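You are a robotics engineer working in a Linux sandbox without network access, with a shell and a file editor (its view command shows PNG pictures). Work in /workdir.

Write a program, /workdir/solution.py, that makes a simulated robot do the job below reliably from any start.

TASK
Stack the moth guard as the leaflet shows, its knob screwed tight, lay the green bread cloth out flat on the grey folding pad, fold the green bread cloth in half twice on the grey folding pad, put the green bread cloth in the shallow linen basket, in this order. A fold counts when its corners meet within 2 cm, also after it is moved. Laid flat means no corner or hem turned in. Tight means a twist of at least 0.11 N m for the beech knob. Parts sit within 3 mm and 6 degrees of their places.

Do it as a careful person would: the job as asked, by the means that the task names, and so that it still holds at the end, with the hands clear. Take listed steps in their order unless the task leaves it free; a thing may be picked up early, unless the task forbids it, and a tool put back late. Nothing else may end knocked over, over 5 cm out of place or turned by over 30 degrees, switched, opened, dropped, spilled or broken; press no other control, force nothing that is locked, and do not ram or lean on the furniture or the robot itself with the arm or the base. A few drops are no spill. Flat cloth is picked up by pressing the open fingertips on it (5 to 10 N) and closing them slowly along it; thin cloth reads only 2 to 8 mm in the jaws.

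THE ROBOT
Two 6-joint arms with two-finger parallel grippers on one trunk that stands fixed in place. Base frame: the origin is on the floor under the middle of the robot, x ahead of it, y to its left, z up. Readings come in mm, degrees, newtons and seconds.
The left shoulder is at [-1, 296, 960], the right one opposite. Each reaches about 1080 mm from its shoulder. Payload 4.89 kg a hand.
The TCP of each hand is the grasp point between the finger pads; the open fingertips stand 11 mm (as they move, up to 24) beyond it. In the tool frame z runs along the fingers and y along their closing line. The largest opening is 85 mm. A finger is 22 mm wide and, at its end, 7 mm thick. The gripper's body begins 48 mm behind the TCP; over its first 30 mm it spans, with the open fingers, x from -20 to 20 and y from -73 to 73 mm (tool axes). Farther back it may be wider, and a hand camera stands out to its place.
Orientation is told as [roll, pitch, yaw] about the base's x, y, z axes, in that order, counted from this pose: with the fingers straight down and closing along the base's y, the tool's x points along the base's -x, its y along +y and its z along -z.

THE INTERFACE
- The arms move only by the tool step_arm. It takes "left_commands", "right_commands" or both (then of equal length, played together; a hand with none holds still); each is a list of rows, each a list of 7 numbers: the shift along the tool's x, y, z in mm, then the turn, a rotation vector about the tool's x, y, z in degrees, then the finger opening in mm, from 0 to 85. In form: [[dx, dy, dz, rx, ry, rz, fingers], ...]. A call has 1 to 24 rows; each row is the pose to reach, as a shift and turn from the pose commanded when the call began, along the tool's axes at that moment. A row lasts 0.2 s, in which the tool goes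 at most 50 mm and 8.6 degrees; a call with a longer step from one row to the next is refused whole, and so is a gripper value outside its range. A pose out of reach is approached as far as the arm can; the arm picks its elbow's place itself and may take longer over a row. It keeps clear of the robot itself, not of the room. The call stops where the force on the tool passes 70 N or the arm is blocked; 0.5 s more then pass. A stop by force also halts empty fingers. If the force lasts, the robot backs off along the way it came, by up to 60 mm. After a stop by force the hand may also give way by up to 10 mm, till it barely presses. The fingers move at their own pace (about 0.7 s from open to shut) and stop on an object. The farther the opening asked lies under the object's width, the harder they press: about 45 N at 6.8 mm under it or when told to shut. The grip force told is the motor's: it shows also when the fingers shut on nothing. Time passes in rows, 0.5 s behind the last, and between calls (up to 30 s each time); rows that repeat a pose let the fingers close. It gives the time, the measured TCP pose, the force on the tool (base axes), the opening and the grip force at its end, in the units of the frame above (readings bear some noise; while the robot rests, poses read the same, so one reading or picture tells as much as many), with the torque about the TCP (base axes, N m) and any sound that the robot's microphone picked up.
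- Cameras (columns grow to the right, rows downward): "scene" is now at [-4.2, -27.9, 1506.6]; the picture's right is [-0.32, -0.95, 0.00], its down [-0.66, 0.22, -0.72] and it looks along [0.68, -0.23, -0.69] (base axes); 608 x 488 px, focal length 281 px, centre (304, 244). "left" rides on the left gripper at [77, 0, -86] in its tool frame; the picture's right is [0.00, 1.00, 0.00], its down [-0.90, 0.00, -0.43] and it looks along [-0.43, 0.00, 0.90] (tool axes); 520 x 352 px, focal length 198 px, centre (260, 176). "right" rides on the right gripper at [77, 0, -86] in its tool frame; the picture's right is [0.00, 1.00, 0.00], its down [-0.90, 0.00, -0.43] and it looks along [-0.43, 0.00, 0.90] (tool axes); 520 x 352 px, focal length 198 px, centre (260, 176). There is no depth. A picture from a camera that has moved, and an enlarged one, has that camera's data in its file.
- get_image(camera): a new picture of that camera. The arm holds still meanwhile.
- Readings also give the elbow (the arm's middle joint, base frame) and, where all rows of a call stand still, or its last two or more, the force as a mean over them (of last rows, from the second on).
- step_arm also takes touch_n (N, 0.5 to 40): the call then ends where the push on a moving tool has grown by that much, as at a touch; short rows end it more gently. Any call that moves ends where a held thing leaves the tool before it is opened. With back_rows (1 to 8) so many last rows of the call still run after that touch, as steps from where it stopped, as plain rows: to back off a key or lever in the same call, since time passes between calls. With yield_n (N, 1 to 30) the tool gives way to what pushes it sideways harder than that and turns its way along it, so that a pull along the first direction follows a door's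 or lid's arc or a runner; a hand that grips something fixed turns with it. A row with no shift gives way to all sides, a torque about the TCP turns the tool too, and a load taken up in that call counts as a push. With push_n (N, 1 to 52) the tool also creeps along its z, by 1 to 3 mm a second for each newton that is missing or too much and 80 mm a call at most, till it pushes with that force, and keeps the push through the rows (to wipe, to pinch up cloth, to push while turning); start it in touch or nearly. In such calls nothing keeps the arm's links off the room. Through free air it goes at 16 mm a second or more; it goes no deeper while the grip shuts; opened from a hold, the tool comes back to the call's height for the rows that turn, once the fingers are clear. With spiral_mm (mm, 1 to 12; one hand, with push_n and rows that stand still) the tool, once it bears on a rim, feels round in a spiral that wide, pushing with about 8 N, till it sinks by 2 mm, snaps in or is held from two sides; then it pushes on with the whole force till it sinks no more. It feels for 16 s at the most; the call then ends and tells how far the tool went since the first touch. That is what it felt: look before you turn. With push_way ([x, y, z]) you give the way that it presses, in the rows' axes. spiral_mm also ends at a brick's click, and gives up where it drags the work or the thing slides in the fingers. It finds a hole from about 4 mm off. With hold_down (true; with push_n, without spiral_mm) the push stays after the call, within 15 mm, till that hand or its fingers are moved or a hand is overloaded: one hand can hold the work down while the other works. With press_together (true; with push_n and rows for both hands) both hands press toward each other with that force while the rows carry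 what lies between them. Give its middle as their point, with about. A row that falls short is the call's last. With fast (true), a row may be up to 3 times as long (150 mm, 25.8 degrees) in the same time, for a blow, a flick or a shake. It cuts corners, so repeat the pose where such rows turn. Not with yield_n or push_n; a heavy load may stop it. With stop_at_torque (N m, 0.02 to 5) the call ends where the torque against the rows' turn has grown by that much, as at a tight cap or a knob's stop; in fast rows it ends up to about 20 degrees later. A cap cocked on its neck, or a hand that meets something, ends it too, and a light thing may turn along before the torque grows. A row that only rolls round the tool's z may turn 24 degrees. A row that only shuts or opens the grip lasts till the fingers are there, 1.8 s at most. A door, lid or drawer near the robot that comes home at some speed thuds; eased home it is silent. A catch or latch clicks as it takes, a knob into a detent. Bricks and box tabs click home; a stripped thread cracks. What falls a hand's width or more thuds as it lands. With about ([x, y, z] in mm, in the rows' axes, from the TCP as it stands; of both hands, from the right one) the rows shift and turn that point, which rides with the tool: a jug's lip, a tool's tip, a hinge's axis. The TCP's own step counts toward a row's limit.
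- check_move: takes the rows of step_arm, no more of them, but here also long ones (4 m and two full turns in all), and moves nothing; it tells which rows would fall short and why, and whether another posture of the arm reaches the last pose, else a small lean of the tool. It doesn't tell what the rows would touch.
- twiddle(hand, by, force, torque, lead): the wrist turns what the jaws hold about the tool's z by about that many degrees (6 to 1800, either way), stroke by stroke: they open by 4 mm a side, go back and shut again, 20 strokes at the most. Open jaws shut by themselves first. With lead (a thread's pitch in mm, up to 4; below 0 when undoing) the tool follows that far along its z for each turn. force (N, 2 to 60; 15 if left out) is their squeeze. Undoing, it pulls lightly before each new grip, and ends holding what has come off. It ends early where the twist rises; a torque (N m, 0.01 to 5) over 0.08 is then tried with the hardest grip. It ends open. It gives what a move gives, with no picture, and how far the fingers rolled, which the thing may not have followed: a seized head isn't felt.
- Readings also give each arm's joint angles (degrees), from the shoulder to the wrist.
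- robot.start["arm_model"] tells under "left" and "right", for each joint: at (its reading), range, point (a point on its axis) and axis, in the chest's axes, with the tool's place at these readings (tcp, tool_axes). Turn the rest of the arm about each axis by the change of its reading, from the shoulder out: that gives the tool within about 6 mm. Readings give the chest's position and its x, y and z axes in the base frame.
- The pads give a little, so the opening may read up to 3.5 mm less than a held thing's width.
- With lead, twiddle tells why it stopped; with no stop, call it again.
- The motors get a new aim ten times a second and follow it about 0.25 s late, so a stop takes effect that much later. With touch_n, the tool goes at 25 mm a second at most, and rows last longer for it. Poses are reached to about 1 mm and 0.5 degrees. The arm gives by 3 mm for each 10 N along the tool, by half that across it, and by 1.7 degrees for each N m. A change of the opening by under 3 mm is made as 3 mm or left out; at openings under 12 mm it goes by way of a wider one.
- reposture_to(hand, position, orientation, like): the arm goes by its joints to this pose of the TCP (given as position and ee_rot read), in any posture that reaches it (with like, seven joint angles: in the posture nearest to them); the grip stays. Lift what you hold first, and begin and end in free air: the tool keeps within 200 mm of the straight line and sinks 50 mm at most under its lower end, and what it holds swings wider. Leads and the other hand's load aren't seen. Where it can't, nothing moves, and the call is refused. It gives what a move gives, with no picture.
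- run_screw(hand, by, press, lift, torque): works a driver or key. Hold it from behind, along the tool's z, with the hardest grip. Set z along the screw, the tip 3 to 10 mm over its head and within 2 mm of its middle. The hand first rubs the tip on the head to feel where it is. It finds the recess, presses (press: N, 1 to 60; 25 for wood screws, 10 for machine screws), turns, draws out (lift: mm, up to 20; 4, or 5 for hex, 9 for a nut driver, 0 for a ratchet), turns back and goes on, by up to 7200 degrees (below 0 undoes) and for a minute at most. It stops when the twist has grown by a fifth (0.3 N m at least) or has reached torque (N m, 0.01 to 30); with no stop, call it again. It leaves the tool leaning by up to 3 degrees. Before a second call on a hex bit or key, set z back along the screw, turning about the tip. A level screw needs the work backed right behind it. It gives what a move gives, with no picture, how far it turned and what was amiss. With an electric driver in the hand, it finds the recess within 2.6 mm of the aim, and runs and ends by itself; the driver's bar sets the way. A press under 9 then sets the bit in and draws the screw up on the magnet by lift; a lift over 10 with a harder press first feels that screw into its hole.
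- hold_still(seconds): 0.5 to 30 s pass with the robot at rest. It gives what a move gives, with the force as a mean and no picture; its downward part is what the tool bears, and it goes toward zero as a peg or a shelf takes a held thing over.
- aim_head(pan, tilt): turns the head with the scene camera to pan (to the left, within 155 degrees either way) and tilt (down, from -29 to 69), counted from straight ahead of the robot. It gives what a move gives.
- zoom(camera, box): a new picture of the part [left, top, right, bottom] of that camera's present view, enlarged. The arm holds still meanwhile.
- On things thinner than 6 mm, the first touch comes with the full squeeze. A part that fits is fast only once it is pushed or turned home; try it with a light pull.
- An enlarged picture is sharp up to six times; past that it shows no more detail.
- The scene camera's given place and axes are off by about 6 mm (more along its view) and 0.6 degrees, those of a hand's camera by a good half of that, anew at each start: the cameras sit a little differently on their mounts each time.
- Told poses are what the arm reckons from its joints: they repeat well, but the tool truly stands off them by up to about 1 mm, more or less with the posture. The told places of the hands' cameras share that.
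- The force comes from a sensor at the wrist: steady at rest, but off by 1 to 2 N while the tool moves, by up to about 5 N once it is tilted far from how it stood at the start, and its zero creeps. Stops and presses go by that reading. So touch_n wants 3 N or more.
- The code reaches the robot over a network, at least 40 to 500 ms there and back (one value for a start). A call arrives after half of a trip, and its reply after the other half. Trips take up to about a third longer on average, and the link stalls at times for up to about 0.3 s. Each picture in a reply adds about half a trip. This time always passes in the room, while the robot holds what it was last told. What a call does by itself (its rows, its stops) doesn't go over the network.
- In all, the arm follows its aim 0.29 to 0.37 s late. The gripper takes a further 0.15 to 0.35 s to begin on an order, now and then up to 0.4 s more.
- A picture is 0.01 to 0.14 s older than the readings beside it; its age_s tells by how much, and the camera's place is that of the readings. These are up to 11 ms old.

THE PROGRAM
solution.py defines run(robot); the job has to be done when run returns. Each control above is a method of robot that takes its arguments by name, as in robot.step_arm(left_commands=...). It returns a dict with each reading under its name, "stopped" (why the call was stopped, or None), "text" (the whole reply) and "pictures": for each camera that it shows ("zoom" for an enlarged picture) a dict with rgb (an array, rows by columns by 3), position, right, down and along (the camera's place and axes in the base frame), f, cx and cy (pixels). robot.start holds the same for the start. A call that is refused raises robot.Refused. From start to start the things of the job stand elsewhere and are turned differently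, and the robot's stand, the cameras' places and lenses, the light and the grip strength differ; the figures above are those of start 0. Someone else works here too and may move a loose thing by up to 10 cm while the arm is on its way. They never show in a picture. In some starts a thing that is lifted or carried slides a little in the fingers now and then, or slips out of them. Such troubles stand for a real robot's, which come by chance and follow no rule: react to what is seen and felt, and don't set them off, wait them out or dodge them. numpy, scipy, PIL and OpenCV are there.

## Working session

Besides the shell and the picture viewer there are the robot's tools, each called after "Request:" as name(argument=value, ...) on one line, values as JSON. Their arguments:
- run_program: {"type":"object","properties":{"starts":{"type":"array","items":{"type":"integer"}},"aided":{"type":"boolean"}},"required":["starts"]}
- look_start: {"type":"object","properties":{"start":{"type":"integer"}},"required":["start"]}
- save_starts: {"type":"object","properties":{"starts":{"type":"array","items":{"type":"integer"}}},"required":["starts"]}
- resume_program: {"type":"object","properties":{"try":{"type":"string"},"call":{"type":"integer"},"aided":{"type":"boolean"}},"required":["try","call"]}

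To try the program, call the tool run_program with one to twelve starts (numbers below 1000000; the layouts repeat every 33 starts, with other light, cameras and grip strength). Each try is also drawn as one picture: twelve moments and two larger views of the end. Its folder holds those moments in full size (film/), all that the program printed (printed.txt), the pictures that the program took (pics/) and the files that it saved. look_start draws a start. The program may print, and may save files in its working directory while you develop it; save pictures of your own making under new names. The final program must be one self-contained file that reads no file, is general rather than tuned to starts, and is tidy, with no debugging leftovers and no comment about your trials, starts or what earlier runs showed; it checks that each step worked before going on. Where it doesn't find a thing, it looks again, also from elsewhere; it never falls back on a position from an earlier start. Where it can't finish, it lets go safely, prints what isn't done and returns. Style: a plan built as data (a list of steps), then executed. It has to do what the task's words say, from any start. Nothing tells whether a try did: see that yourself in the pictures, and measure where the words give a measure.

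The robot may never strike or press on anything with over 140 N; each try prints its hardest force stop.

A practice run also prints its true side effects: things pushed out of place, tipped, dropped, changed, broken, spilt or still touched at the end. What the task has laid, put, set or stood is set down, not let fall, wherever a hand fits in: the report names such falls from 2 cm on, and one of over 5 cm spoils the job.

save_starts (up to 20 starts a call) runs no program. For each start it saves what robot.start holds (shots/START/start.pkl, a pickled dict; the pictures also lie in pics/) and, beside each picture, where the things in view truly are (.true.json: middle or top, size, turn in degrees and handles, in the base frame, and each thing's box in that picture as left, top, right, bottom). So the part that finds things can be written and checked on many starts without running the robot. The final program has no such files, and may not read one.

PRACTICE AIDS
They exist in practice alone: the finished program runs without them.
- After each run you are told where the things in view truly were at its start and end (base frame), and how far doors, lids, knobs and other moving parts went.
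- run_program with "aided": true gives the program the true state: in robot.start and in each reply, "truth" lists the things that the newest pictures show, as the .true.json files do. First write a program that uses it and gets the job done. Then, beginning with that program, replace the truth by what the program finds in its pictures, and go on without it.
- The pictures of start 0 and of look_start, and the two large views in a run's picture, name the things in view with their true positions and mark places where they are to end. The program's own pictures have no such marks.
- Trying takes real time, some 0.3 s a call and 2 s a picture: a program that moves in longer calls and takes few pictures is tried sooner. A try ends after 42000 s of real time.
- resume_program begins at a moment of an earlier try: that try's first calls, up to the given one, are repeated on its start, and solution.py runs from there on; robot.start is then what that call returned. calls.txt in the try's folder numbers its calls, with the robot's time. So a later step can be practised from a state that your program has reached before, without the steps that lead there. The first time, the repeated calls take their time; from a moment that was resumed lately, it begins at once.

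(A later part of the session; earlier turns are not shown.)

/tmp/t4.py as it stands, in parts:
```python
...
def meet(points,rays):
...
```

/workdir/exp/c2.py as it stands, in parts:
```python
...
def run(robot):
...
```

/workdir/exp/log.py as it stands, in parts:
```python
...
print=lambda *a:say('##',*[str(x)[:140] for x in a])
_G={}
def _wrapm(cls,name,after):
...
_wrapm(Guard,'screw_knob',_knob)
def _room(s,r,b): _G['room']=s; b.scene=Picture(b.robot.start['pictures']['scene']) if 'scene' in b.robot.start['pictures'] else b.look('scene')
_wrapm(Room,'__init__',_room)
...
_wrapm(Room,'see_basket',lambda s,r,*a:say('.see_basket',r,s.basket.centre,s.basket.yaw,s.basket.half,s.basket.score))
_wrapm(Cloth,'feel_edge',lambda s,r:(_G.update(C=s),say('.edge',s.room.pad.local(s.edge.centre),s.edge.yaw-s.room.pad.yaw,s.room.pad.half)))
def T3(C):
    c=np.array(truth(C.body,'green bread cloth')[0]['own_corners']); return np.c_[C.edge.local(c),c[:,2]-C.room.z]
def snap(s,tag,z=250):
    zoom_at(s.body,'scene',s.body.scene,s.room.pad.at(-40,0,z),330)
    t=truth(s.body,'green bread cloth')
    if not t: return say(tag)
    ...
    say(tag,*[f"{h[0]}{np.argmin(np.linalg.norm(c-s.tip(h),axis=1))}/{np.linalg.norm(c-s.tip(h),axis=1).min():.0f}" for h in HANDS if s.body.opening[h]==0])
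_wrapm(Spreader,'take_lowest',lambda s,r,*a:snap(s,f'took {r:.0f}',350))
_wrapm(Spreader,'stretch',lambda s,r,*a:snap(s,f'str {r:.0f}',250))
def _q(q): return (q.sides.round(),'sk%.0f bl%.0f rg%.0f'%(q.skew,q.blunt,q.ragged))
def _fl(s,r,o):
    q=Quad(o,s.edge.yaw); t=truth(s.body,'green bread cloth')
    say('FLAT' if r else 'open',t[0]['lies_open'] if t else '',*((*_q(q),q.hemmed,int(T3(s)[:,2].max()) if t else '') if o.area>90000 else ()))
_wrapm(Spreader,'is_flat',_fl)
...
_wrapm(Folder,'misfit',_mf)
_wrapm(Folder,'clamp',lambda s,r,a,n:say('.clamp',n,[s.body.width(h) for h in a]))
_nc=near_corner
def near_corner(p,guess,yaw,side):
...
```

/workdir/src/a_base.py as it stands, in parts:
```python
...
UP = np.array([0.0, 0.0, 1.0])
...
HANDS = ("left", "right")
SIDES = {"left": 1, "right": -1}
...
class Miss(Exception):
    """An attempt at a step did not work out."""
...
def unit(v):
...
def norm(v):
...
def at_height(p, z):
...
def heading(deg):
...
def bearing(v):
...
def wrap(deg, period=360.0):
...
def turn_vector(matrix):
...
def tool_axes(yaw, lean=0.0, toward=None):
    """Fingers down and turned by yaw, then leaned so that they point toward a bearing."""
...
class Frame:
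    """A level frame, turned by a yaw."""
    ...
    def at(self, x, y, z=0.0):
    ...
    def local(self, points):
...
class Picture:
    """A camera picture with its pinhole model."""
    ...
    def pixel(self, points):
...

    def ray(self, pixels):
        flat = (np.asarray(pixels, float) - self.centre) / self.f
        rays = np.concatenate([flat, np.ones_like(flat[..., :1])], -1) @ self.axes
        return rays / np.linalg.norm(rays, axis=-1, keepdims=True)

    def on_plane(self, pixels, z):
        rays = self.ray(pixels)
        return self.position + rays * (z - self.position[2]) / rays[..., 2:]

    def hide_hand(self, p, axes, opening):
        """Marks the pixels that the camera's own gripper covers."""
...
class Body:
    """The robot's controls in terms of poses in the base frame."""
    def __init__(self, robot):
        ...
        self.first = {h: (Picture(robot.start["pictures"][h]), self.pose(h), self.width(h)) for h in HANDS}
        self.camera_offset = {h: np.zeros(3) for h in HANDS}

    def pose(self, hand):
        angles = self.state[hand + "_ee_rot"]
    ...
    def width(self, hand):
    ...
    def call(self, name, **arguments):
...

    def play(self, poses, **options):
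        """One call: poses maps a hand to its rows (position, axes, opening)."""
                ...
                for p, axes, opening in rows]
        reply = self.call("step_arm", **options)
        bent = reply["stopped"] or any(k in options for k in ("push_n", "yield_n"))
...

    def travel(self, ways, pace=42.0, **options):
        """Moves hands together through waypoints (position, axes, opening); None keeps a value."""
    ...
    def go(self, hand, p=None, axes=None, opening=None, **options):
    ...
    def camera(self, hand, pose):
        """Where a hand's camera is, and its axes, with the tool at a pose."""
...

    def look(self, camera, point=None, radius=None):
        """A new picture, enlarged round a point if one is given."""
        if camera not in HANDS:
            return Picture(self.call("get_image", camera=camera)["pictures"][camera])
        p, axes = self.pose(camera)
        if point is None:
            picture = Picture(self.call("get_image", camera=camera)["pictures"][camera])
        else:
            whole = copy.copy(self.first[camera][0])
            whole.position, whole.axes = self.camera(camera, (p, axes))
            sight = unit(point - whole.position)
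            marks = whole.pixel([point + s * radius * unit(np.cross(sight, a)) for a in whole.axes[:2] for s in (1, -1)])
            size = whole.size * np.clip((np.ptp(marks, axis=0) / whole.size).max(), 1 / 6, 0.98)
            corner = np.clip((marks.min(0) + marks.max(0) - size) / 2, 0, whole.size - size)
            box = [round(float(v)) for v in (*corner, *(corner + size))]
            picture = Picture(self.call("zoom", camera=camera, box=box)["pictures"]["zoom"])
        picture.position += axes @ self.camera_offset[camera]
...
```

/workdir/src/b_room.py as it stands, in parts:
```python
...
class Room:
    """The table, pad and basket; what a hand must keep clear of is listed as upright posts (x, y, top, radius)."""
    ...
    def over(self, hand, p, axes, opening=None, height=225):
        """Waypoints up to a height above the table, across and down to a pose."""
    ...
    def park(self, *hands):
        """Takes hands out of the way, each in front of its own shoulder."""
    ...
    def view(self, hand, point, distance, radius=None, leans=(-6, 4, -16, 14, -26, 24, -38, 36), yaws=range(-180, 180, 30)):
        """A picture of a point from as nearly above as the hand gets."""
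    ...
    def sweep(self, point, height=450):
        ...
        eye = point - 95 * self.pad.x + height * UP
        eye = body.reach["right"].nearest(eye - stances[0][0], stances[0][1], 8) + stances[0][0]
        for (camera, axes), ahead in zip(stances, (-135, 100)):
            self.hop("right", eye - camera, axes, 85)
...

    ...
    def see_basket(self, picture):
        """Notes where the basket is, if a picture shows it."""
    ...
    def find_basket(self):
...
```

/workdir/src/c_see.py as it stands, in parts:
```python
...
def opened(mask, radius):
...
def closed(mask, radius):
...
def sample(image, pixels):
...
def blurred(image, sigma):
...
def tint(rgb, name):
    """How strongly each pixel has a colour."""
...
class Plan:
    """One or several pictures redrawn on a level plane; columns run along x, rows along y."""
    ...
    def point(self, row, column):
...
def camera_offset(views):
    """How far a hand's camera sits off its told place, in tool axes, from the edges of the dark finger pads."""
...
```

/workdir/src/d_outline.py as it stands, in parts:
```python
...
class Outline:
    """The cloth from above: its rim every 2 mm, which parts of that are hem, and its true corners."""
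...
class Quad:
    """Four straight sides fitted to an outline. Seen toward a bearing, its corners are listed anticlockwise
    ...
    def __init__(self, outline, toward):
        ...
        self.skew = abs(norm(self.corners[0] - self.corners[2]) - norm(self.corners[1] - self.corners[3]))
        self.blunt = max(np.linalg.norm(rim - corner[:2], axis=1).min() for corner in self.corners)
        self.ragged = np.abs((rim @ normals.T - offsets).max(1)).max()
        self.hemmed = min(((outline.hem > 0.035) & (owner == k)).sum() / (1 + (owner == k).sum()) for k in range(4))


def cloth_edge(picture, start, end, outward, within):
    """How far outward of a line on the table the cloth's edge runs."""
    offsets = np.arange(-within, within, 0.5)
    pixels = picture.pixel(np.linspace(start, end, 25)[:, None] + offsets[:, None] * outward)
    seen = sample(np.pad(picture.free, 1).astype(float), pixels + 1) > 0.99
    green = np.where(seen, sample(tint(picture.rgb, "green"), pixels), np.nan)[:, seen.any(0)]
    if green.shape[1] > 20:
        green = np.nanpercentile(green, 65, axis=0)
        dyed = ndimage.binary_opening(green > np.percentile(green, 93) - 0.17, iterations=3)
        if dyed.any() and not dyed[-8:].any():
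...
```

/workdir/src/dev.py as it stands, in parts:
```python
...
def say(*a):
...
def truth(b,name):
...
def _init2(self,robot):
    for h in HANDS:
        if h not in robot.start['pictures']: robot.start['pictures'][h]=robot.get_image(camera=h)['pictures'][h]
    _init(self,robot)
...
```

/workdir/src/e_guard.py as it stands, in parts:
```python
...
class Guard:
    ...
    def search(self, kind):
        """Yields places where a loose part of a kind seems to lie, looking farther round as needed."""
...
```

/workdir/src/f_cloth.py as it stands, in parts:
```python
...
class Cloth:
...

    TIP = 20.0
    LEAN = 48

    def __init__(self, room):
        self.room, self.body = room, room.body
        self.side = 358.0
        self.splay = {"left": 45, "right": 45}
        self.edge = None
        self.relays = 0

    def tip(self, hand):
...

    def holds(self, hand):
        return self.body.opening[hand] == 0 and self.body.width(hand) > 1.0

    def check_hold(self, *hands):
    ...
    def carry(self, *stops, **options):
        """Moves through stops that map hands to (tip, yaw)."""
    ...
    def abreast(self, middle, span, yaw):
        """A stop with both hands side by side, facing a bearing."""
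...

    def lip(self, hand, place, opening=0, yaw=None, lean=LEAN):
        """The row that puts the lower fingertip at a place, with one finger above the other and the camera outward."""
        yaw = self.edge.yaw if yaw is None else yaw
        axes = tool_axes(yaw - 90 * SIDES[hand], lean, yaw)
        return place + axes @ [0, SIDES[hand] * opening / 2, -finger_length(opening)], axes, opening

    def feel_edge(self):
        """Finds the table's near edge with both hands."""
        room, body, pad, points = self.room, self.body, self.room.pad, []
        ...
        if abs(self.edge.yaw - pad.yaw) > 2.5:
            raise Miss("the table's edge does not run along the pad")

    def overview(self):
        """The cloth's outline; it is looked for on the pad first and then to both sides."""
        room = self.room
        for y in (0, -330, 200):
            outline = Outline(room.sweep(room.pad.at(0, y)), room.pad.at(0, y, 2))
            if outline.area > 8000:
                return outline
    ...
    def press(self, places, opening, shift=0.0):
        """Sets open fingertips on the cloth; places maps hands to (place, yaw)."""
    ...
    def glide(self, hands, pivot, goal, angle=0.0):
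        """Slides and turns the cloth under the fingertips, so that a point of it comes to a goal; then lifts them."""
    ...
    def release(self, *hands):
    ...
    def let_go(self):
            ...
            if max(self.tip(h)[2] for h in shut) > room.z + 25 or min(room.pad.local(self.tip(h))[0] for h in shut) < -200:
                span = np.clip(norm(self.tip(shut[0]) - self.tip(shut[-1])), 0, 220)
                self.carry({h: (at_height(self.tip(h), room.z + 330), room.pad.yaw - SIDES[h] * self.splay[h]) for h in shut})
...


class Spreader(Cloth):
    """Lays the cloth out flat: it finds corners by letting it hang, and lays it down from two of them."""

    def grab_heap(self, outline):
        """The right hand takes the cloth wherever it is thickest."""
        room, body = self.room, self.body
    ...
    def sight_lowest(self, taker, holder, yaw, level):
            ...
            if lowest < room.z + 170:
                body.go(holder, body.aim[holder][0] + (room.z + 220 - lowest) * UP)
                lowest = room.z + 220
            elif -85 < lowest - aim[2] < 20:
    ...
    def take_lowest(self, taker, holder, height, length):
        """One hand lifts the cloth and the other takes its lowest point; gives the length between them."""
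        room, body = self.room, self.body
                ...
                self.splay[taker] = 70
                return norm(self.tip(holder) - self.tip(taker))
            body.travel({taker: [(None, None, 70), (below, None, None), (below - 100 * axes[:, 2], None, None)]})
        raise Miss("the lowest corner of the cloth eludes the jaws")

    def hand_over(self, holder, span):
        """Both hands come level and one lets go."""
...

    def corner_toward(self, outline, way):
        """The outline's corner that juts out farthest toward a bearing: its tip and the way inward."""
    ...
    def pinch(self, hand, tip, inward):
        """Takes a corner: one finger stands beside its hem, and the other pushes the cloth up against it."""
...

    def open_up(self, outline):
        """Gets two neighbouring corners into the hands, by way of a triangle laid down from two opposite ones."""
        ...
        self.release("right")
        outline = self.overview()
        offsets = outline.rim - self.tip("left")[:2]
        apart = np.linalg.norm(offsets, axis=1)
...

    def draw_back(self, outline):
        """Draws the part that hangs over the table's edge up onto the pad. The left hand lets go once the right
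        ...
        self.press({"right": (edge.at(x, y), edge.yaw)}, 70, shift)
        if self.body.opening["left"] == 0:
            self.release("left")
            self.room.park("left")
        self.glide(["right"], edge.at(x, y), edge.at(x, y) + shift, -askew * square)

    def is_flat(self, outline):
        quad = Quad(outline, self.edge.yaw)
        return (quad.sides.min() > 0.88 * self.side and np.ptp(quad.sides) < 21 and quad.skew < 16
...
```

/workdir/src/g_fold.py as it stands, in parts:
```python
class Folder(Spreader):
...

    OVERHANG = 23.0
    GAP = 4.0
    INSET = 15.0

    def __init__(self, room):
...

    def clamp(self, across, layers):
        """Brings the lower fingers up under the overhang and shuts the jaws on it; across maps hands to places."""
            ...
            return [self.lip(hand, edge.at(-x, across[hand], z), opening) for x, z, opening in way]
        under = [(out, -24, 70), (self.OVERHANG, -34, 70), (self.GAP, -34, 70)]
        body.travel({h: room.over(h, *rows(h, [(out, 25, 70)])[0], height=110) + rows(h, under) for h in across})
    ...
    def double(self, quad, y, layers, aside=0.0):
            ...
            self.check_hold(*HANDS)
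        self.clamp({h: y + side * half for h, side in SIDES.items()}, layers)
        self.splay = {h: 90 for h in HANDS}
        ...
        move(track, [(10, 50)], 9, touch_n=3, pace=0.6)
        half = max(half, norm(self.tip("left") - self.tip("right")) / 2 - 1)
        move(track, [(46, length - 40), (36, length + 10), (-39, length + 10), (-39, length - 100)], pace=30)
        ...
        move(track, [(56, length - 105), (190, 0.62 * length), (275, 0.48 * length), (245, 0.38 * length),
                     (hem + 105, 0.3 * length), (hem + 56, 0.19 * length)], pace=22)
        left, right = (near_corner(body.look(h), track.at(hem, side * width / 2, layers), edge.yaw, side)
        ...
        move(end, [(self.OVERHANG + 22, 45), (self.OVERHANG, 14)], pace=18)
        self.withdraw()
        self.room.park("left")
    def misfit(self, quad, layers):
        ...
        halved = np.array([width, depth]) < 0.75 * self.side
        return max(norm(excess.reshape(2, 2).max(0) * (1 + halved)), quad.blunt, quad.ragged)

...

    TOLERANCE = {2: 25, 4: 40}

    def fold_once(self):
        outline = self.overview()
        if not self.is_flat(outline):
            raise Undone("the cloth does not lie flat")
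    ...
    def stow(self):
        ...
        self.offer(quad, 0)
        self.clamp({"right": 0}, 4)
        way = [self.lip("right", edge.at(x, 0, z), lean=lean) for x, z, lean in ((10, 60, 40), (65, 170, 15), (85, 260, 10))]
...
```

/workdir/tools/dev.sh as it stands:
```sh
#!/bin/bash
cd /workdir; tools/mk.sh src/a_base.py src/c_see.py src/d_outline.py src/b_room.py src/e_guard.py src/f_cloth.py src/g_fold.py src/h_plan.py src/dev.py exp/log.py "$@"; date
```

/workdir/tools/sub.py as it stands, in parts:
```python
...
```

View /workdir/view/a.png

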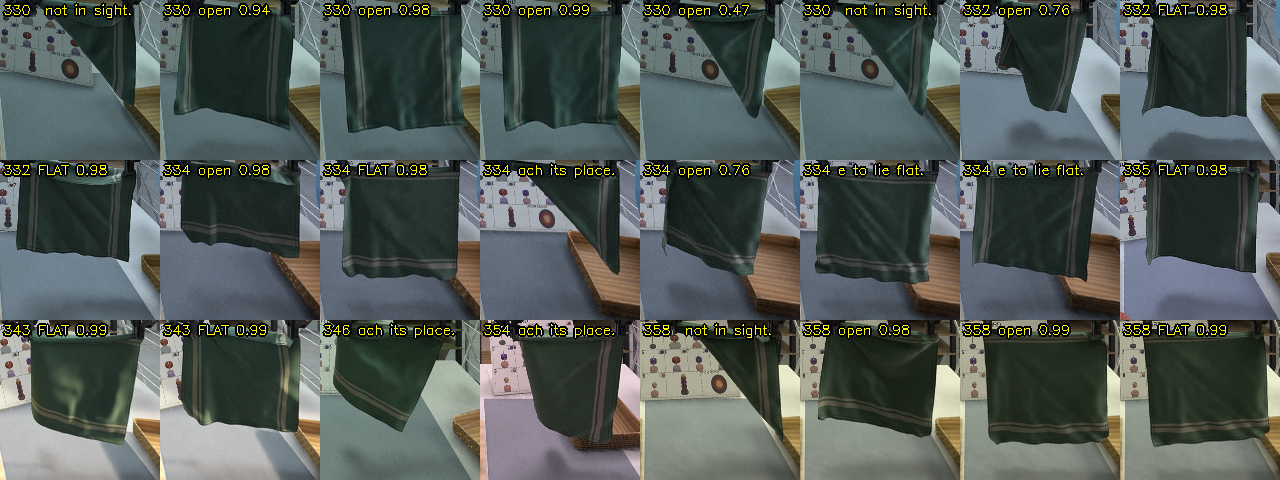

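```bash
cd /workdir && cat > tools/corners.py <<'P'
import sys,re; sys.path.insert(0,'/workdir/tools')
from lib import *
g=load('a_base.py','c_see.py','d_outline.py'); globals().update(g)
cols=[]
for d in sorted(glob.glob(f'runs/{sys.argv[1]}*')):
    T=open(d+'/log.txt').read(); L=T.split('\n'); c=np.array(eval(re.search(r'grey folding pad (\[.*?\])',T).group(1))); yaw=float(re.search(r'PAD (\S+)',T).group(1)); new=False
    for i,l in enumerate(L):
        if ' str ' in l or 'smooth' in l: new=True
        if re.search(r'(open|FLAT) (0\.9|1\.0)',l) and new:
            new=False; n=int(l.split('|')[1]); p=[pic(g,f'{d}/p{k:03d}_rz.png') for k in (n-2,n)]
            o=Outline(p,c+[0,0,2]); q=Quad(o,yaw); t=np.array([t for t in p[1].meta['truth'] if t['name']=='green bread cloth'][0]['own_corners']); col=[]
            for k in range(4):
                pl=Plan(p,q.corners[k]+18*unit(q.middle-q.corners[k]),42,0.8); im=pl.rgb.copy(); j=np.argmin(np.linalg.norm(t-q.corners[k],axis=1))
                im=np.clip(im*(150/im.mean()),0,255).astype(np.uint8)
                cv2.circle(im,tuple(np.rint((t[j,:2]-pl.origin)/0.8).astype(int).tolist()),2,(255,0,0),-1)
                im=np.ascontiguousarray(im.transpose(1,0,2)[::-1,::-1])
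                label(im,f"b{np.linalg.norm(o.rim-q.corners[k,:2],axis=1).min():.0f} d{norm((t[j]-q.corners[k])[:2]):.0f} z{t[j,2]-c[2]:.0f}",102)
                if k==0: label(im,f"{d.split('start')[1]} {n}")
                col.append(im)
            cols.append(np.vstack(col))
tile(cols,13)
P
python3 tools/corners.py 032
```

```text
(no output)
```

View /workdir/view/a.png

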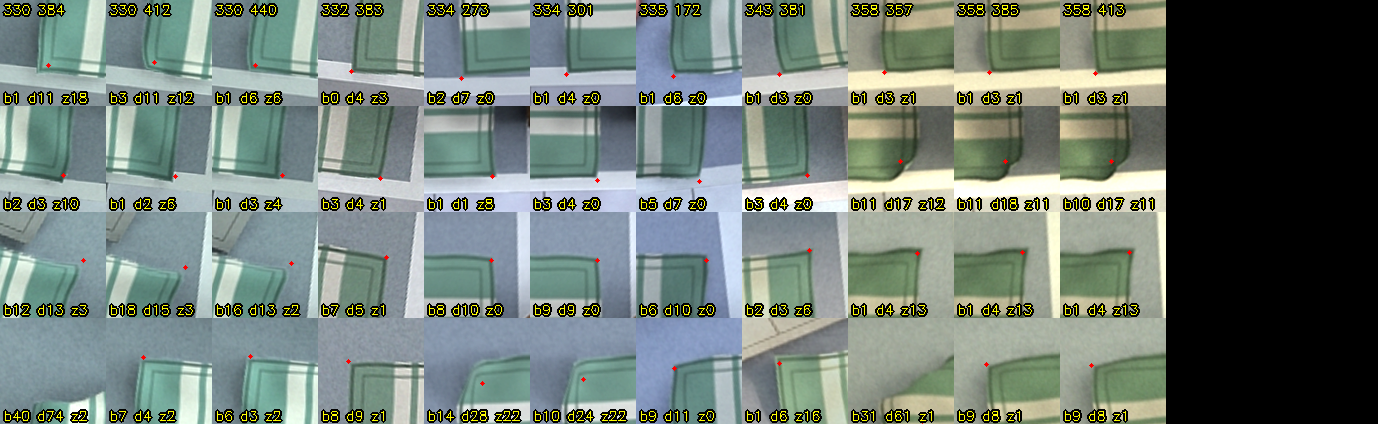

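```bash
cd /workdir && python3 - <<'P'
import sys; sys.path.insert(0,'/workdir/tools')
from lib import *
g=load('a_base.py','c_see.py','d_outline.py')
ims=[]
for f in ('runs/032_start330/p440_rz.png','runs/032_start358/p413_rz.png'):
    p=pic(g,f); im=cv2.resize(p.rgb,None,fx=1.3,fy=1.3)
    t=[t for t in p.meta['truth'] if t['name']=='green bread cloth'][0]
    for q in t['own_corners']: cv2.circle(im,tuple(np.rint(p.pixel(q)*1.3).astype(int).tolist()),2,(255,0,0),-1)
    ims.append(im); print(t['own_corners'],p.position)
tile(ims,2)
P
```

```text
[[535.0, -565.0, 745.0], [576.0, -212.0, 747.0], [933.0, -249.0, 743.0], [886.0, -610.0, 743.0]] [ 676.80851152 -385.66120544 1189.39664379]
[[1003.0, -365.0, 763.0], [654.0, -361.0, 761.0], [623.0, -22.0, 751.0], [981.0, -3.0, 751.0]] [ 737.3943911  -191.45890523 1199.06145067]
```

View /workdir/view/a.png

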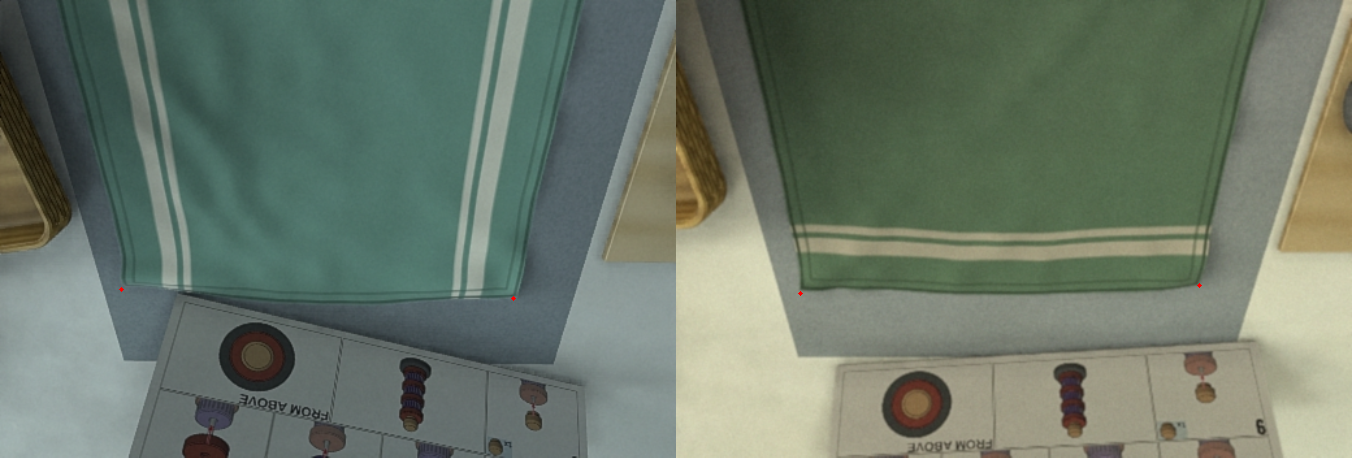

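```bash
cd /workdir && python3 tools/trace.py runs/032_start335 170 254 | paste -sd';'; python3 - <<'P'
import json
for l in open('/workdir/runs/032_start332/calls.jsonl'):
    r=json.loads(l)
    if r['n'] in (396,431): print({k:v for k,v in r.items() if 'reach' in k or k in('right_position','right_ee_rot','right_elbow','right_joint angles')})
    if r['n']==20:
        for t in r['truth']:
            if t['name'] in('grey folding pad','shallow linen basket') or 'table' in t['name'] or 'goal' in t['name']: print(t)
P
grep -h -m1 -o "check_move.*" runs/021*/calls.jsonl | cut -c1-600
```

```text
170 369,-206,0 391,156,0 38,186,0 8,-157,0 | 11;182 340,-207,0 340,154,0 -15,157,-13 -9,-183,-17 | 11;183 339,-207,0 340,154,0 -14,158,-13 -8,-183,-17 | 10;185 330,-206,0 330,156,0 -10,156,0 -13,-171,12 | 22;186 330,-206,0 330,156,0 4,156,47 0,-170,56 | 66;187 329,-205,0 329,156,0 4,166,47 0,-179,56 | 66;188 -14,-204,-75 -48,153,-73 -44,164,257 -48,-179,267 | 277;189 46,-202,0 50,156,11 219,165,199 215,-179,207 | 218;190 46,-202,0 51,156,11 90,163,65 85,-179,77 | 87;193 40,-208,0 49,153,2 69,152,10 59,-189,22 | 32;194 40,-208,0 50,153,1 43,156,0 40,-204,2 | 8;206 372,-65,0 14,-16,1 10,-21,0 367,-63,2 | 23;215 327,-49,0 -20,-11,-8 -20,-17,-8 322,-46,2 | 15;216 327,-49,0 -21,-9,-15 -22,-15,-16 322,-46,2 | 8;219 324,-38,0 -26,-6,22 -30,-13,26 320,-36,2 | 27;220 324,-38,0 -11,-7,67 -15,-13,72 321,-36,2 | 72;221 324,-38,0 -12,-11,67 -15,-16,71 320,-36,2 | 72;222 -40,-26,-79 -61,-8,274 -65,-15,279 -44,-28,-59 | 279;223 45,-20,0 203,-10,219 199,-15,223 70,-39,10 | 224;224 51,-20,0 77,-10,87 73,-15,91 76,-38,10 | 91;227 38,-14,0 50,-26,33 46,-32,38 63,-36,9 | 38;228 39,-15,0 41,-25,2 40,-32,2 62,-39,7 | 27;243 -25,-82,-2 -22,-91,0 -22,-97,-1 -1,-103,7 | 26;244 -26,-82,-4 -23,-92,-1 -22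,-98,-1 -2,-103,7 | 26;246 -33,-81,7 -29,-91,10 -30,-98,9 -8,-103,7 | 31;247 55,-131,286 57,-135,278 58,-135,283 60,-66,206 | 302;248 139,-490,333 139,-494,325 140,-495,329 143,-422,252 | 349;249 137,-488,333 138,-492,325 138,-491,329 143,-421,253 | 349;250 99,-477,44 100,-485,32 97,-490,31 124,-435,5 | 56;251 70,-470,18 86,-487,10 87,-491,8 125,-436,5 | 33
{'name': 'grey folding pad', 'top': [770.0, -399.0, 743.0], 'size': [440.0, 440.0], 'yaw': -97.0}
{'name': 'shallow linen basket', 'centre': [654.0, -794.0, 765.0], 'size': [239.0, 239.0, 43.0], 'yaw': -97.0, 'tilt': 0, 'foot_top_z': [743.0, 786.0]}
{'right_position': [490.3, -546.0, 778.6], 'right_ee_rot': [-47.8, -0.2, 83.0], 'right_joint angles': [-51.9, 49.6, 0.0, 155.2, 242.8, 58.4, -123.7], 'right_elbow': [265.1, -670.0, 1235.0], 'right hand out of reach, approached as far as the arm can': "row 21 (row 21: the arm would meet the robot's body; short by 25.0 mm and 0.0 degrees)"}
{'right_position': [490.9, -546.7, 773.2], 'right_ee_rot': [-47.7, -0.1, 83.1], 'right_joint angles': [-51.9, 50.9, 0.0, 154.7, 243.4, 58.4, -123.9], 'right_elbow': [269.0, -675.0, 1228.0], 'right hand out of reach, approached as far as the arm can': "row 21 (row 21: the arm would meet the robot's body; short by 20.0 mm and 0.0 degrees)"}
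```

```bash
cd /workdir
python3 - <<'P'
import sys; sys.path.insert(0,'tools')
from sub import *
open('src/d_outline.py','a').write('''

def sheet_cover(picture, left, right):
    """How much of a cloth's lower part is seen under each of two grips that hold it up."""
    across, down = np.meshgrid(np.arange(-220, 221, 4.0), np.arange(0, 430, 4.0))
    points = (left + right) / 2 + across[..., None] * unit(right - left) - down[..., None] * UP
    green = sample(blurred(tint(picture.rgb, "green"), 1.5), picture.pixel(points))
    plain, full = np.median(green[down > 370]), np.percentile(green[(np.abs(across) < 90) & (np.abs(down - 70) < 35)], 60)
    cloth = closed(opened(green > plain + max(0.1, (full - plain) / 2), 1), 6)
    return min(cloth[(np.abs(across - 95 * side) < 28) & (np.abs(down - 215) < 35)].mean() for side in (1, -1))
''')
sub('src/d_outline.py','''        self.blunt = max(np.linalg.norm(rim - corner[:2], axis=1).min() for corner in self.corners)
''','''        self.tips = np.array([at_height(self._tip(rim, corner[:2]), outline.plan.z) for corner in self.corners])
        self.blunt = np.array([np.linalg.norm(rim - tip[:2], axis=1).min() for tip in self.tips])
''')
sub('src/d_outline.py','''for k in range(4))


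def cloth_edge''','''for k in range(4))

    @staticmethod
    def _tip(rim, corner):
        """Where the stretches of the rim on both sides of a corner would meet."""
        nearest = np.argmin(np.linalg.norm(rim - corner, axis=1))
        runs = [rim[(nearest + sense * np.arange(9, 32)) % len(rim)] for sense in (1, -1)]
        normals = [np.linalg.eigh(np.cov(run.T))[1][:, 0] for run in runs]
        return corner + np.linalg.lstsq(normals, [n @ (run.mean(0) - corner) for n, run in zip(normals, runs)], 0.2)[0]


def cloth_edge''')
P
sed -i 's/ims.append(label(im,f.{d\[-3:\]} {res}.))/print(res,round(sheet_cover(p,*tips),2),end="|")/; s/^tile.*//' /tmp/hang.py; python3 /tmp/hang.py; echo
sed -i 's/label(im,f"b{np.linalg.norm(o.rim-q.corners\[k,:2\],axis=1).min():.0f} d/label(im,f"b{q.blunt[k]:.1f} d/' tools/corners.py
sed 's/^            cols.append(np.vstack(col))/            print(d[-3:],n,q.blunt.round(1),np.linalg.norm(q.tips-q.corners,axis=1).round(),round(q.ragged),round(q.hemmed,2),round(o.area**.5))/; s/^tile.*//' tools/corners.py > /tmp/c2.py; python3 /tmp/c2.py 032
```

```text
 not in sight. 0.0|open 0.94 1.0|open 0.98 1.0|open 0.99 1.0|open 0.47 0.0| not in sight. 0.0|open 0.76 0.0|FLAT 0.98 1.0|FLAT 0.98 0.79|open 0.98 0.39|FLAT 0.98 1.0|ach its place. 0.0|open 0.76 0.79|e to lie flat. 1.0|e to lie flat. 1.0|FLAT 0.98 0.95|FLAT 0.99 1.0|FLAT 0.99 1.0|ach its place. 0.0|ach its place. 0.14| not in sight. 0.0|open 0.98 1.0|open 0.99 1.0|FLAT 0.99 1.0|
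330 384 [4.5 3.5 2.2 0.3] [ 4.  3. 20. 58.] 37 0.63 352
330 412 [5.3 1.6 3.4 5. ] [ 2.  2. 23. 10.] 18 0.87 359
330 440 [3.2 1.4 2.8 5.3] [ 2.  2. 21.  8.] 16 0.87 361
332 383 [3.9 2.  2.  1.7] [ 5.  3.  6. 10.] 8 0.97 361
334 273 [2.1 0.6 3.4 9.2] [6. 0. 7. 6.] 10 0.94 360
334 301 [2.8 2.5 4.  7.8] [2. 1. 6. 4.] 7 0.99 362
335 172 [4.7 3.8 2.3 5. ] [5. 2. 6. 7.] 7 0.99 360
343 381 [4.5 4.2 2.2 3.2] [4. 3. 5. 5.] 7 0.95 360
358 357 [ 4.4 12.8  1.   4.8] [ 4.  5.  3. 27.] 22 0.88 358
358 385 [4.4 9.9 1.3 6.3] [4. 5. 3. 9.] 7 0.94 360
358 413 [ 3.8 11.3  1.3  6.8] [3. 3. 4. 9.] 7 0.94 360
```

```bash
cd /workdir && python3 - <<'P'
import sys; sys.path.insert(0,'tools')
from sub import *
# ---- base: scene zoom, check_move
sub('src/a_base.py','''        self.camera_offset = {h: np.zeros(3) for h in HANDS}
''','''        self.camera_offset = {h: np.zeros(3) for h in HANDS}
        self.scene = Picture(robot.start["pictures"]["scene"])
''')
cut('src/a_base.py','    def play(self','        reply = self.call("step_arm"','''    def commands(self, poses):
        """Rows for the robot; poses maps a hand to its rows (position, axes, opening)."""
        commands = {}
        for hand, rows in poses.items():
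            p0, axes0 = self.aim[hand]
            commands[hand + "_commands"] = [
                [round(float(v), 3) for v in (*(axes0.T @ (p - p0)), *turn_vector(axes0.T @ axes), opening)]
                for p, axes, opening in rows]
        return commands

    def reaches(self, hand, way):
        """Whether the robot reckons that a hand gets through some waypoints."""
        return "short by" not in self.call("check_move", **self.commands({hand: way}))["text"]

    def play(self, poses, **options):
        """Moves through rows in one call."""
''')
sub('src/a_base.py','self.call("step_arm", **options)','self.call("step_arm", **self.commands(poses), **options)')
cut('src/a_base.py','    def look(self',None,'''    def look(self, camera, point=None, radius=None):
        """A new picture, enlarged round a point if one is given."""
        whole = self.scene
        if camera in HANDS:
            p, axes = self.pose(camera)
            whole = copy.copy(self.first[camera][0])
            whole.position, whole.axes = self.camera(camera, (p, axes))
        if point is None:
            picture = Picture(self.call("get_image", camera=camera)["pictures"][camera])
        else:
            picture = Picture(self.call("zoom", camera=camera, box=whole.box(point, radius))["pictures"]["zoom"])
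        if camera in HANDS:
            picture.position += axes @ self.camera_offset[camera]
            picture.hide_hand(p, axes, self.width(camera))
        return picture
''')
sub('src/a_base.py','''    def ray(self, pixels):
        flat = (np.asarray(pixels, float) - self.centre) / self.f
        rays = np.concatenate([flat, np.ones_like(flat[..., :1])], -1) @ self.axes
        return rays / np.linalg.norm(rays, axis=-1, keepdims=True)

    def on_plane(self, pixels, z):
        rays = self.ray(pixels)
        return self.position + rays * (z - self.position[2]) / rays[..., 2:]
''','''    def box(self, point, radius):
        """The part of the picture that shows a ball."""
        sight = unit(point - self.position)
        marks = self.pixel([point + s * radius * unit(np.cross(sight, a)) for a in self.axes[:2] for s in (1, -1)])
        size = self.size * np.clip((np.ptp(marks, axis=0) / self.size).max(), 1 / 6, 0.98)
        corner = np.clip((marks.min(0) + marks.max(0) - size) / 2, 0, self.size - size)
        return [round(float(v)) for v in (*corner, *(corner + size))]
''')
P
grep -n "on_plane\|\.ray(" src/*.py exp/log.py; grep -l check_move runs/*/calls.txt | head -3; grep -rh "check_move" runs/*/log.txt runs/*/printed.txt 2>/dev/null | head -5 | cut -c1-400; grep -rn "check_move" exp/*.py | head -3 | cut -c1-250
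```

```text
runs/004_start0/calls.txt
```

```bash
cd /workdir && grep -n "check_move" runs/004_start0/solution.py | cut -c1-260; grep -i "short\|reach" runs/004_start0/printed.txt | head -5 | cut -c1-330
```

```text
24:    r=robot.check_move(left_commands=[[0,0,-10,0,0,0,85],[-900,0,0,0,0,0,85]])
dict_keys(['stopped', 'text', 'left hand would fall short', 'truth', 'pictures']) left hand would fall short: row 2 (row 2: joint 3 at its end (1 is at the shoulder); short by 640.0 mm and 0.0 degrees; no clear posture reaches the last pose from here)
```

```bash
cd /workdir && python3 - <<'P'
import sys; sys.path.insert(0,'tools')
from sub import *
sub('src/a_base.py','''        return "short by" not in self.call("check_move", **self.commands({hand: way}))["text"]''',
'''        return f"{hand} hand would fall short" not in self.call("check_move", **self.commands({hand: way}))''')
sub('src/b_room.py','''        eye = body.reach["right"].nearest(eye - stances[0][0], stances[0][1], 8) + stances[0][0]
''','''        for camera, axes in 2 * stances:
            eye = body.reach["right"].nearest(eye - camera, axes, 8) + camera
''')
f='src/f_cloth.py'
sub(f,'''    TIP = 20.0
    LEAN = 48
''','''    TIP = 20.0
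''')
sub(f,'''        self.edge = None
        self.relays = 0
''','''        self.lean = {"left": 48, "right": 48}
        self.edge = None
''')
sub(f,'''    def holds(self''','''    def span(self):
        return norm(self.tip("left") - self.tip("right"))

    def holds(self''')
sub(f,'yaw=None, lean=LEAN):','yaw=None, lean=None):')
sub(f,'axes = tool_axes(yaw - 90 * SIDES[hand], lean, yaw)','axes = tool_axes(yaw - 90 * SIDES[hand], self.lean[hand] if lean is None else lean, yaw)')
sub(f,'''        """Finds the table's near edge with both hands."""''','''        """Finds the table's near edge with both hands, and how far they can lean there."""''')
sub(f,'''            raise Miss("the table's edge does not run along the pad")
''','''            raise Miss("the table's edge does not run along the pad")
        for hand, side in SIDES.items():
            for self.lean[hand] in (48, 45, 42, 39, 36, 32):
                way = [self.lip(hand, self.edge.at(x, y * side, z), opening)
                       for y in (0, 90, 190) for x, z, opening in ((-44, 250, 0), (-44, 10, 0), (-38, -26, 70))]
                if body.reaches(hand, room.over(hand, *way[0]) + way):
                    break
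''')
sub(f,'''span = np.clip(norm(self.tip(shut[0]) - self.tip(shut[-1])), 0, 220)''','''span = min(self.span(), 220) * (len(shut) - 1)''')
sub(f,'''    def grab_heap(self''','''    def __init__(self, room):
        super().__init__(room)
        self.relays = 0

    def grab_heap(self''')
sub(f,'''                body.go(holder, body.aim[holder][0] + (room.z + 220 - lowest) * UP)
''','''                self.carry({holder: (self.tip(holder) + (room.z + 220 - lowest) * UP, -45 * SIDES[holder])})
''')
sub(f,'''takes its lowest point; gives the length between them."""''','''takes its lowest point."""''')
sub(f,'''                return norm(self.tip(holder) - self.tip(taker))
''','''                return
''')
cut(f,'    def hand_over(','    def corner_toward','''    def hand_over(self, holder):
        """Both hands come level and one lets go."""
        room, body = self.room, self.body
        self.carry(self.abreast(room.pad.at(-110, 40 + 50 * SIDES[holder], 560), min(self.span() - 15, 220), room.pad.yaw))
        body.go(holder, opening=85)
        room.park(holder)

    def stretch(self, start, yaw, length):
        """Lifts the cloth by both grips, ready to be laid from a place, and draws it taut between them."""
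        middle = start - 0.45 * length * heading(yaw) + (length + 70) * UP
        span = min(self.span() - 25, 380)
        self.carry(self.abreast(middle, span, wrap(yaw, 180)), pace=32)
        self.check_hold(*HANDS)
        self.carry(self.abreast(middle, min(span + 200, 1.45 * self.side), wrap(yaw, 180)), pace=4.5, touch_n=3)
        self.check_hold(*HANDS)

    def lay(self, start, yaw, length, way, slack=0):
        """Lowers the stretched cloth from a place and draws it a way along the pad, so that it trails toward a bearing.
        Near the table the right hand comes inward by some slack."""
        span, facing, stops = self.span() - 10, wrap(yaw, 180), []
        for x, z in [*(length * np.array([(-0.03, 1.14), (0, 1.05), (0.14, 0.94), (0.4, 0.68), (0.85, 0.14)])), (way, 10)]:
            inward = slack * (z < 100)
            middle = start - x * heading(yaw) + z * UP + inward / 2 * heading(facing + 90)
            stops.append(self.abreast(middle, span - inward, facing))
        self.carry(*stops, pace=30)
        self.check_hold(*HANDS)

''')
cut(f,'    def open_up(','        outline = self.overview()\n        offsets','''    def regrip(self):
        """Gets two neighbouring corners into the hands, by way of a triangle laid down from two opposite ones."""
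        for _ in range(3):
            for taker, holder in (HANDS[::-1], HANDS):
                self.hand_over(taker)
                self.take_lowest(taker, holder, 660, 400)
            if self.span() > self.side:
                break
        yaw = self.room.pad.yaw + 215
        track = self.room.pad.at(-30, 0) + 232 * heading(yaw), yaw, 0.7 * self.side
        self.stretch(*track)
        self.lay(*track, 240, slack=80)
        self.release("right")
''')
sub(f,'''    def draw_back(self''','''    def spread(self):
        """Once the cloth hangs open, lays it down with its held hem over the table's edge, where that falls open."""
        pad, edge = self.room.pad, self.edge
        track = pad.at(70, -10), edge.yaw, self.side - 20
        for _ in range(5):
            self.stretch(*track)
            tips = [self.tip(h) for h in HANDS]
            if sheet_cover(self.body.look("scene", np.mean(tips, 0) - 200 * UP, 300), *tips) > 0.3:
                self.lay(*track, edge.local(pad.centre)[0] + 144)
                return self.release("right")
            self.regrip()
        raise Miss("the cloth does not hang open")

    def draw_back(self''')
sub(f,'''        if self.body.opening["left"] == 0:
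            self.release("left")
            self.room.park("left")
''','''        if self.body.opening["left"] == 0:
            touching = self.body.aim["right"][0]
            self.body.go("right", touching - 4 * UP)
            self.release("left")
            self.room.park("left")
            self.body.go("right", touching)
''')
cut(f,'    def is_flat(',None,'''    def smooth(self, tip, outward):
        """Wipes a corner that stands up outward and presses it down."""
        self.press({"right": (tip - 44 * outward, wrap(bearing(outward), 180))}, 0, 38 * outward)
        p = self.body.pose("right")[0]
        self.body.travel({"right": [(p + x * outward + z * UP, None, None) for x, z in ((0, 3), (38, 3), (38, -3), (38, 24))]},
                         pace=7)

    def bluntness(self, outline):
        """How much of its most blunt corner is missing, if the cloth is spread out; otherwise infinity."""
        quad = Quad(outline, self.edge.yaw)
        spread = (quad.sides.min() > 0.88 * self.side and np.ptp(quad.sides) < 24 and quad.skew < 18
                  and np.abs(quad.tips - quad.corners).max() < 24 and quad.ragged < 20 and quad.hemmed > 0.8)
        return quad.blunt.max() if spread else math.inf

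    def flatten(self):
        """Spreads the cloth and smooths its corners until it lies flat."""
        edge = self.edge
        self.room.posts.pop("cloth", None)
        lays = draws = wipes = 0
        while True:
            outline = self.overview()
            overhangs = edge.local(outline.rim)[:, 0].min() < 2
            if self.body.opening["left"] == 0 or overhangs and draws < 2:
                draws += 1
                self.draw_back(outline)
                continue
            bluntness = math.inf if overhangs else self.bluntness(outline)
            if bluntness < (6, 7, self.BLUNT)[wipes]:
                self.relays = 0
                return
            if bluntness < 20 and wipes < 2:
                wipes += 1
                quad = Quad(outline, edge.yaw)
                for tip in quad.tips[quad.blunt > 6]:
                    self.smooth(tip, unit(tip - quad.middle))
                continue
            if lays == 3:
                raise Miss("the cloth does not come to lie flat")
            if overhangs or outline.area < 0.62 * self.side ** 2 or self.relays == 3:
                self.relays = 0
                self.grab_heap(outline)
                self.take_lowest("left", "right", 520, 200)
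                self.regrip()
            else:
                self.relays += 1
                for hand, side in SIDES.items():
                    self.pinch(hand, *self.corner_toward(outline, edge.yaw + 135 * side))
            self.spread()
            lays, draws, wipes = lays + 1, 0, 0
''')
sub(f,'''lays it down from two of them."""
''','''lays it down from two of them."""

    BLUNT = 8.5
''')
f='src/g_fold.py'
sub(f,'''    OVERHANG = 23.0
    GAP = 4.0
    INSET = 15.0
''','''    OVERHANG = 19.0
    GAP = 3.5
    INSET = 15.0
    TOLERANCE = {2: 25, 4: 40}
''')
sub(f,'''    TOLERANCE = {2: 25, 4: 40}

    def fold_once''','''    def fold_once''')
sub(f,'def clamp(self, across, layers):','def clamp(self, across):')
sub(f,'[(out, -24, 70), (self.OVERHANG, -34, 70), (self.GAP, -34, 70)]','[(out, -22, 70), (self.OVERHANG, -30, 70), (self.GAP, -30, 70)]')
sub(f,'for h, side in SIDES.items()}, layers)','for h, side in SIDES.items()})')
sub(f,'self.clamp({"right": 0}, 4)','self.clamp({"right": 0})')
sub(f,'norm(self.tip("left") - self.tip("right")) / 2 - 1)','self.span() / 2 - 1)')
cut(f,'                     (hem + 105, 0.3','        self.withdraw()','''                     (hem + 110, 0.3 * length), (hem + 68, 0.2 * length)], pace=22)
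        end = Frame(track.at(hem, 0), edge.yaw)
        for way in ([(11, 58)], [(3, 34), (0, 9 + 2 * layers), (-3, 9 + 2 * layers)]):
            left, right = (near_corner(body.look(h), end.at(0, side * width / 2, layers), end.yaw, side)
                           for h, side in SIDES.items())
            end = Frame(at_height((left + right) / 2, self.room.z), bearing(left - right) - 90)
            move(Frame(end.at(self.OVERHANG, aside), end.yaw), way, pace=14)
''')
sub(f,'quad.blunt, quad.ragged)','quad.blunt.max(), quad.ragged)')
sub(f,'if not self.is_flat(outline):','if self.bluntness(outline) > self.BLUNT + 1.5:')
# dev logging
f='exp/log.py'
sub(f,"def _room(s,r,b): _G['room']=s; b.scene=Picture(b.robot.start['pictures']['scene']) if 'scene' in b.robot.start['pictures'] else b.look('scene')","def _room(s,r,b): _G['room']=s")
sub('src/dev.py','    for h in HANDS:\n        if h not in robot','    for h in HANDS+("scene",):\n        if h not in robot')
cut(f,'def snap(','    t=truth(s.body','def snap(s,tag,z=250):\n')
sub(f,"f'took {r:.0f}'","f'took {s.span():.0f}'"); sub(f,"f'str {r:.0f}'","f'str {s.span():.0f}'")
sub(f,"(q.skew,q.blunt,q.ragged)","(q.skew,q.blunt.max(),q.ragged)")
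cut(f,"    say('FLAT' if r","def _mf","""    say('FLAT' if r<s.BLUNT else 'open',t[0]['lies_open'] if t else '',*((q.blunt.round(),*(_q(q)+(q.hemmed,) if r>99 else ()),'z',int(T3(s)[:,2].max()) if t else '') if o.area>90000 else ()))
_wrapm(Spreader,'bluntness',_fl); _wrapm(Spreader,'smooth',lambda s,r,*a:say('smooth'))
_sc=sheet_cover
def sheet_cover(*a):
    r=_sc(*a); say('cover %.1f'%r); return r
""")
sub(f,"lambda s,r,a,n:say('.clamp',n,","lambda s,r,a:say('.clamp',")
sub(f,"s.edge.yaw-s.room.pad.yaw,s.room.pad.half)","s.edge.yaw-s.room.pad.yaw,s.room.pad.half,list(s.lean.values()))")
P
cat > exp/cloth.py <<'P'
# cloth only
_LIMIT=3300
_c2=Body.call
def _timed(self,name,**k):
    if _time.time()-_T0>_LIMIT: raise RuntimeError('time')
    return _c2(self,name,**k)
Body.call=_timed
def _run(robot):
    room=Room(Body(robot)); plan=make_plan(room); execute(plan[:2])
    c=room.pad.at(-70,275); room.posts['guard']=[(*c[:2],room.z+25,40),(*c[:2],room.z+175,35)]
    try: say('LEFT',[s.goal[:12] for s in execute(plan[10:])][:1])
    except RuntimeError: say('TIME')
P
cat > exp/v1.py <<'P'
_V=_START%12
Folder.OVERHANG=(18.0,21.0)[_V//6]
_IRON=_V%2; _CARRY='ABK'[_V%3]
def iron(self,quad):
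    a,b=quad.corners[2],quad.corners[3]
    for t in (0.1,0.35,0.65,0.9):
        self.press({'right':(a+t*(b-a)-8*heading(quad.yaw),quad.yaw)},38)
        p=self.body.aim['right'][0]; self.body.travel({'right':[(p-4*UP,None,None)]*3+[(p+30*UP,None,None)]})
_fa=Folder.fold_again
def fold_again(self):
    if _IRON: iron(self,self.inspect(2)); say('IRON')
    _fa(self)
Folder.fold_again=fold_again
def stow(self):
    room, body, edge = self.room, self.body, self.edge
    room.find_basket(); quad=self.inspect(4); say('CARRY',_CARRY)
    angle={'A':180,'B':90,'K':-45}[_CARRY]
    self.press({'right':(quad.middle,quad.yaw-angle/2)},85)
    self.glide(['right'],quad.middle,edge.at(160,20),edge.yaw+angle*1.03-quad.yaw)
    if _CARRY=='K':
        quad=Quad(self.overview(),edge.yaw-45); c=quad.corners[1]
        self.press({'right':(c+75*edge.x,edge.yaw)},60); self.glide(['right'],c,edge.at(-28,0))
        self.OVERHANG=28; length=255-25
    else:
        quad=self.inspect(4); self.OVERHANG=26; self.offer(quad,0); length=quad.sides[1]-22
    body.look('scene',edge.at(50,0),150)
    self.clamp({'right':0})
    way = [self.lip("right", edge.at(x, 0, z), lean=lean) for x, z, lean in ((10, 60, 38), (65, length, 15), (85, length+100, 5))]
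    body.travel({"right": way}, pace=24); body.look('scene',self.tip('right')-90*UP,170)
    body.travel({"right": [self.lip("right", room.basket.at(0, -20, length+100), lean=5)]}, pace=24)
    room.see_basket(body.look("right")); inner=room.basket.half-8
    floor=Frame(at_height(room.basket.centre, room.z + 5), room.basket.yaw-45*(_CARRY=='K'))
    if _CARRY=='K':
        near=-1.414*min(inner-24,100)+25; far=inner*1.414
        way=[(far-20,length+70,5),(far-25,length+12,5),(far-60,length-15,8),(0,0.62*length,12),(near+18,50,15),(near,13,15)]
    else:
        near=-min(inner-20,104)+22
        way=[(inner+35,length+70,5),(inner+35,length+18,5),(inner-50,length+12,8),(-10,0.75*length,12),(near+10,50,15),(near,13,15)]
    rows=[self.lip("right", floor.at(x, 0, z), 0, floor.yaw, lean) for x, z, lean in way]
    body.travel({"right": rows[:4]}, pace=22); body.look('right')
    body.travel({"right": rows[4:]}, pace=16); body.look('right')
    p, axes = body.aim["right"]
    body.travel({"right": [(p,None,18)]*3+[(p - t * (70 * axes[:, 2] + 8 * floor.x), None, 18) for t in (1,)]}, pace=12)
    picture = room.view("right", floor.centre, 400, 190); say('.BASKET')
    c=T3(self); say('END',round(np.linalg.norm(c[:,None]-c,axis=-1).max()),truth(body,'green bread cloth')[0]['lies_open'])
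Folder.stow=stow
P
tools/dev.sh exp/cloth.py exp/v1.py
```

```text
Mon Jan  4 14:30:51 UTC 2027
```

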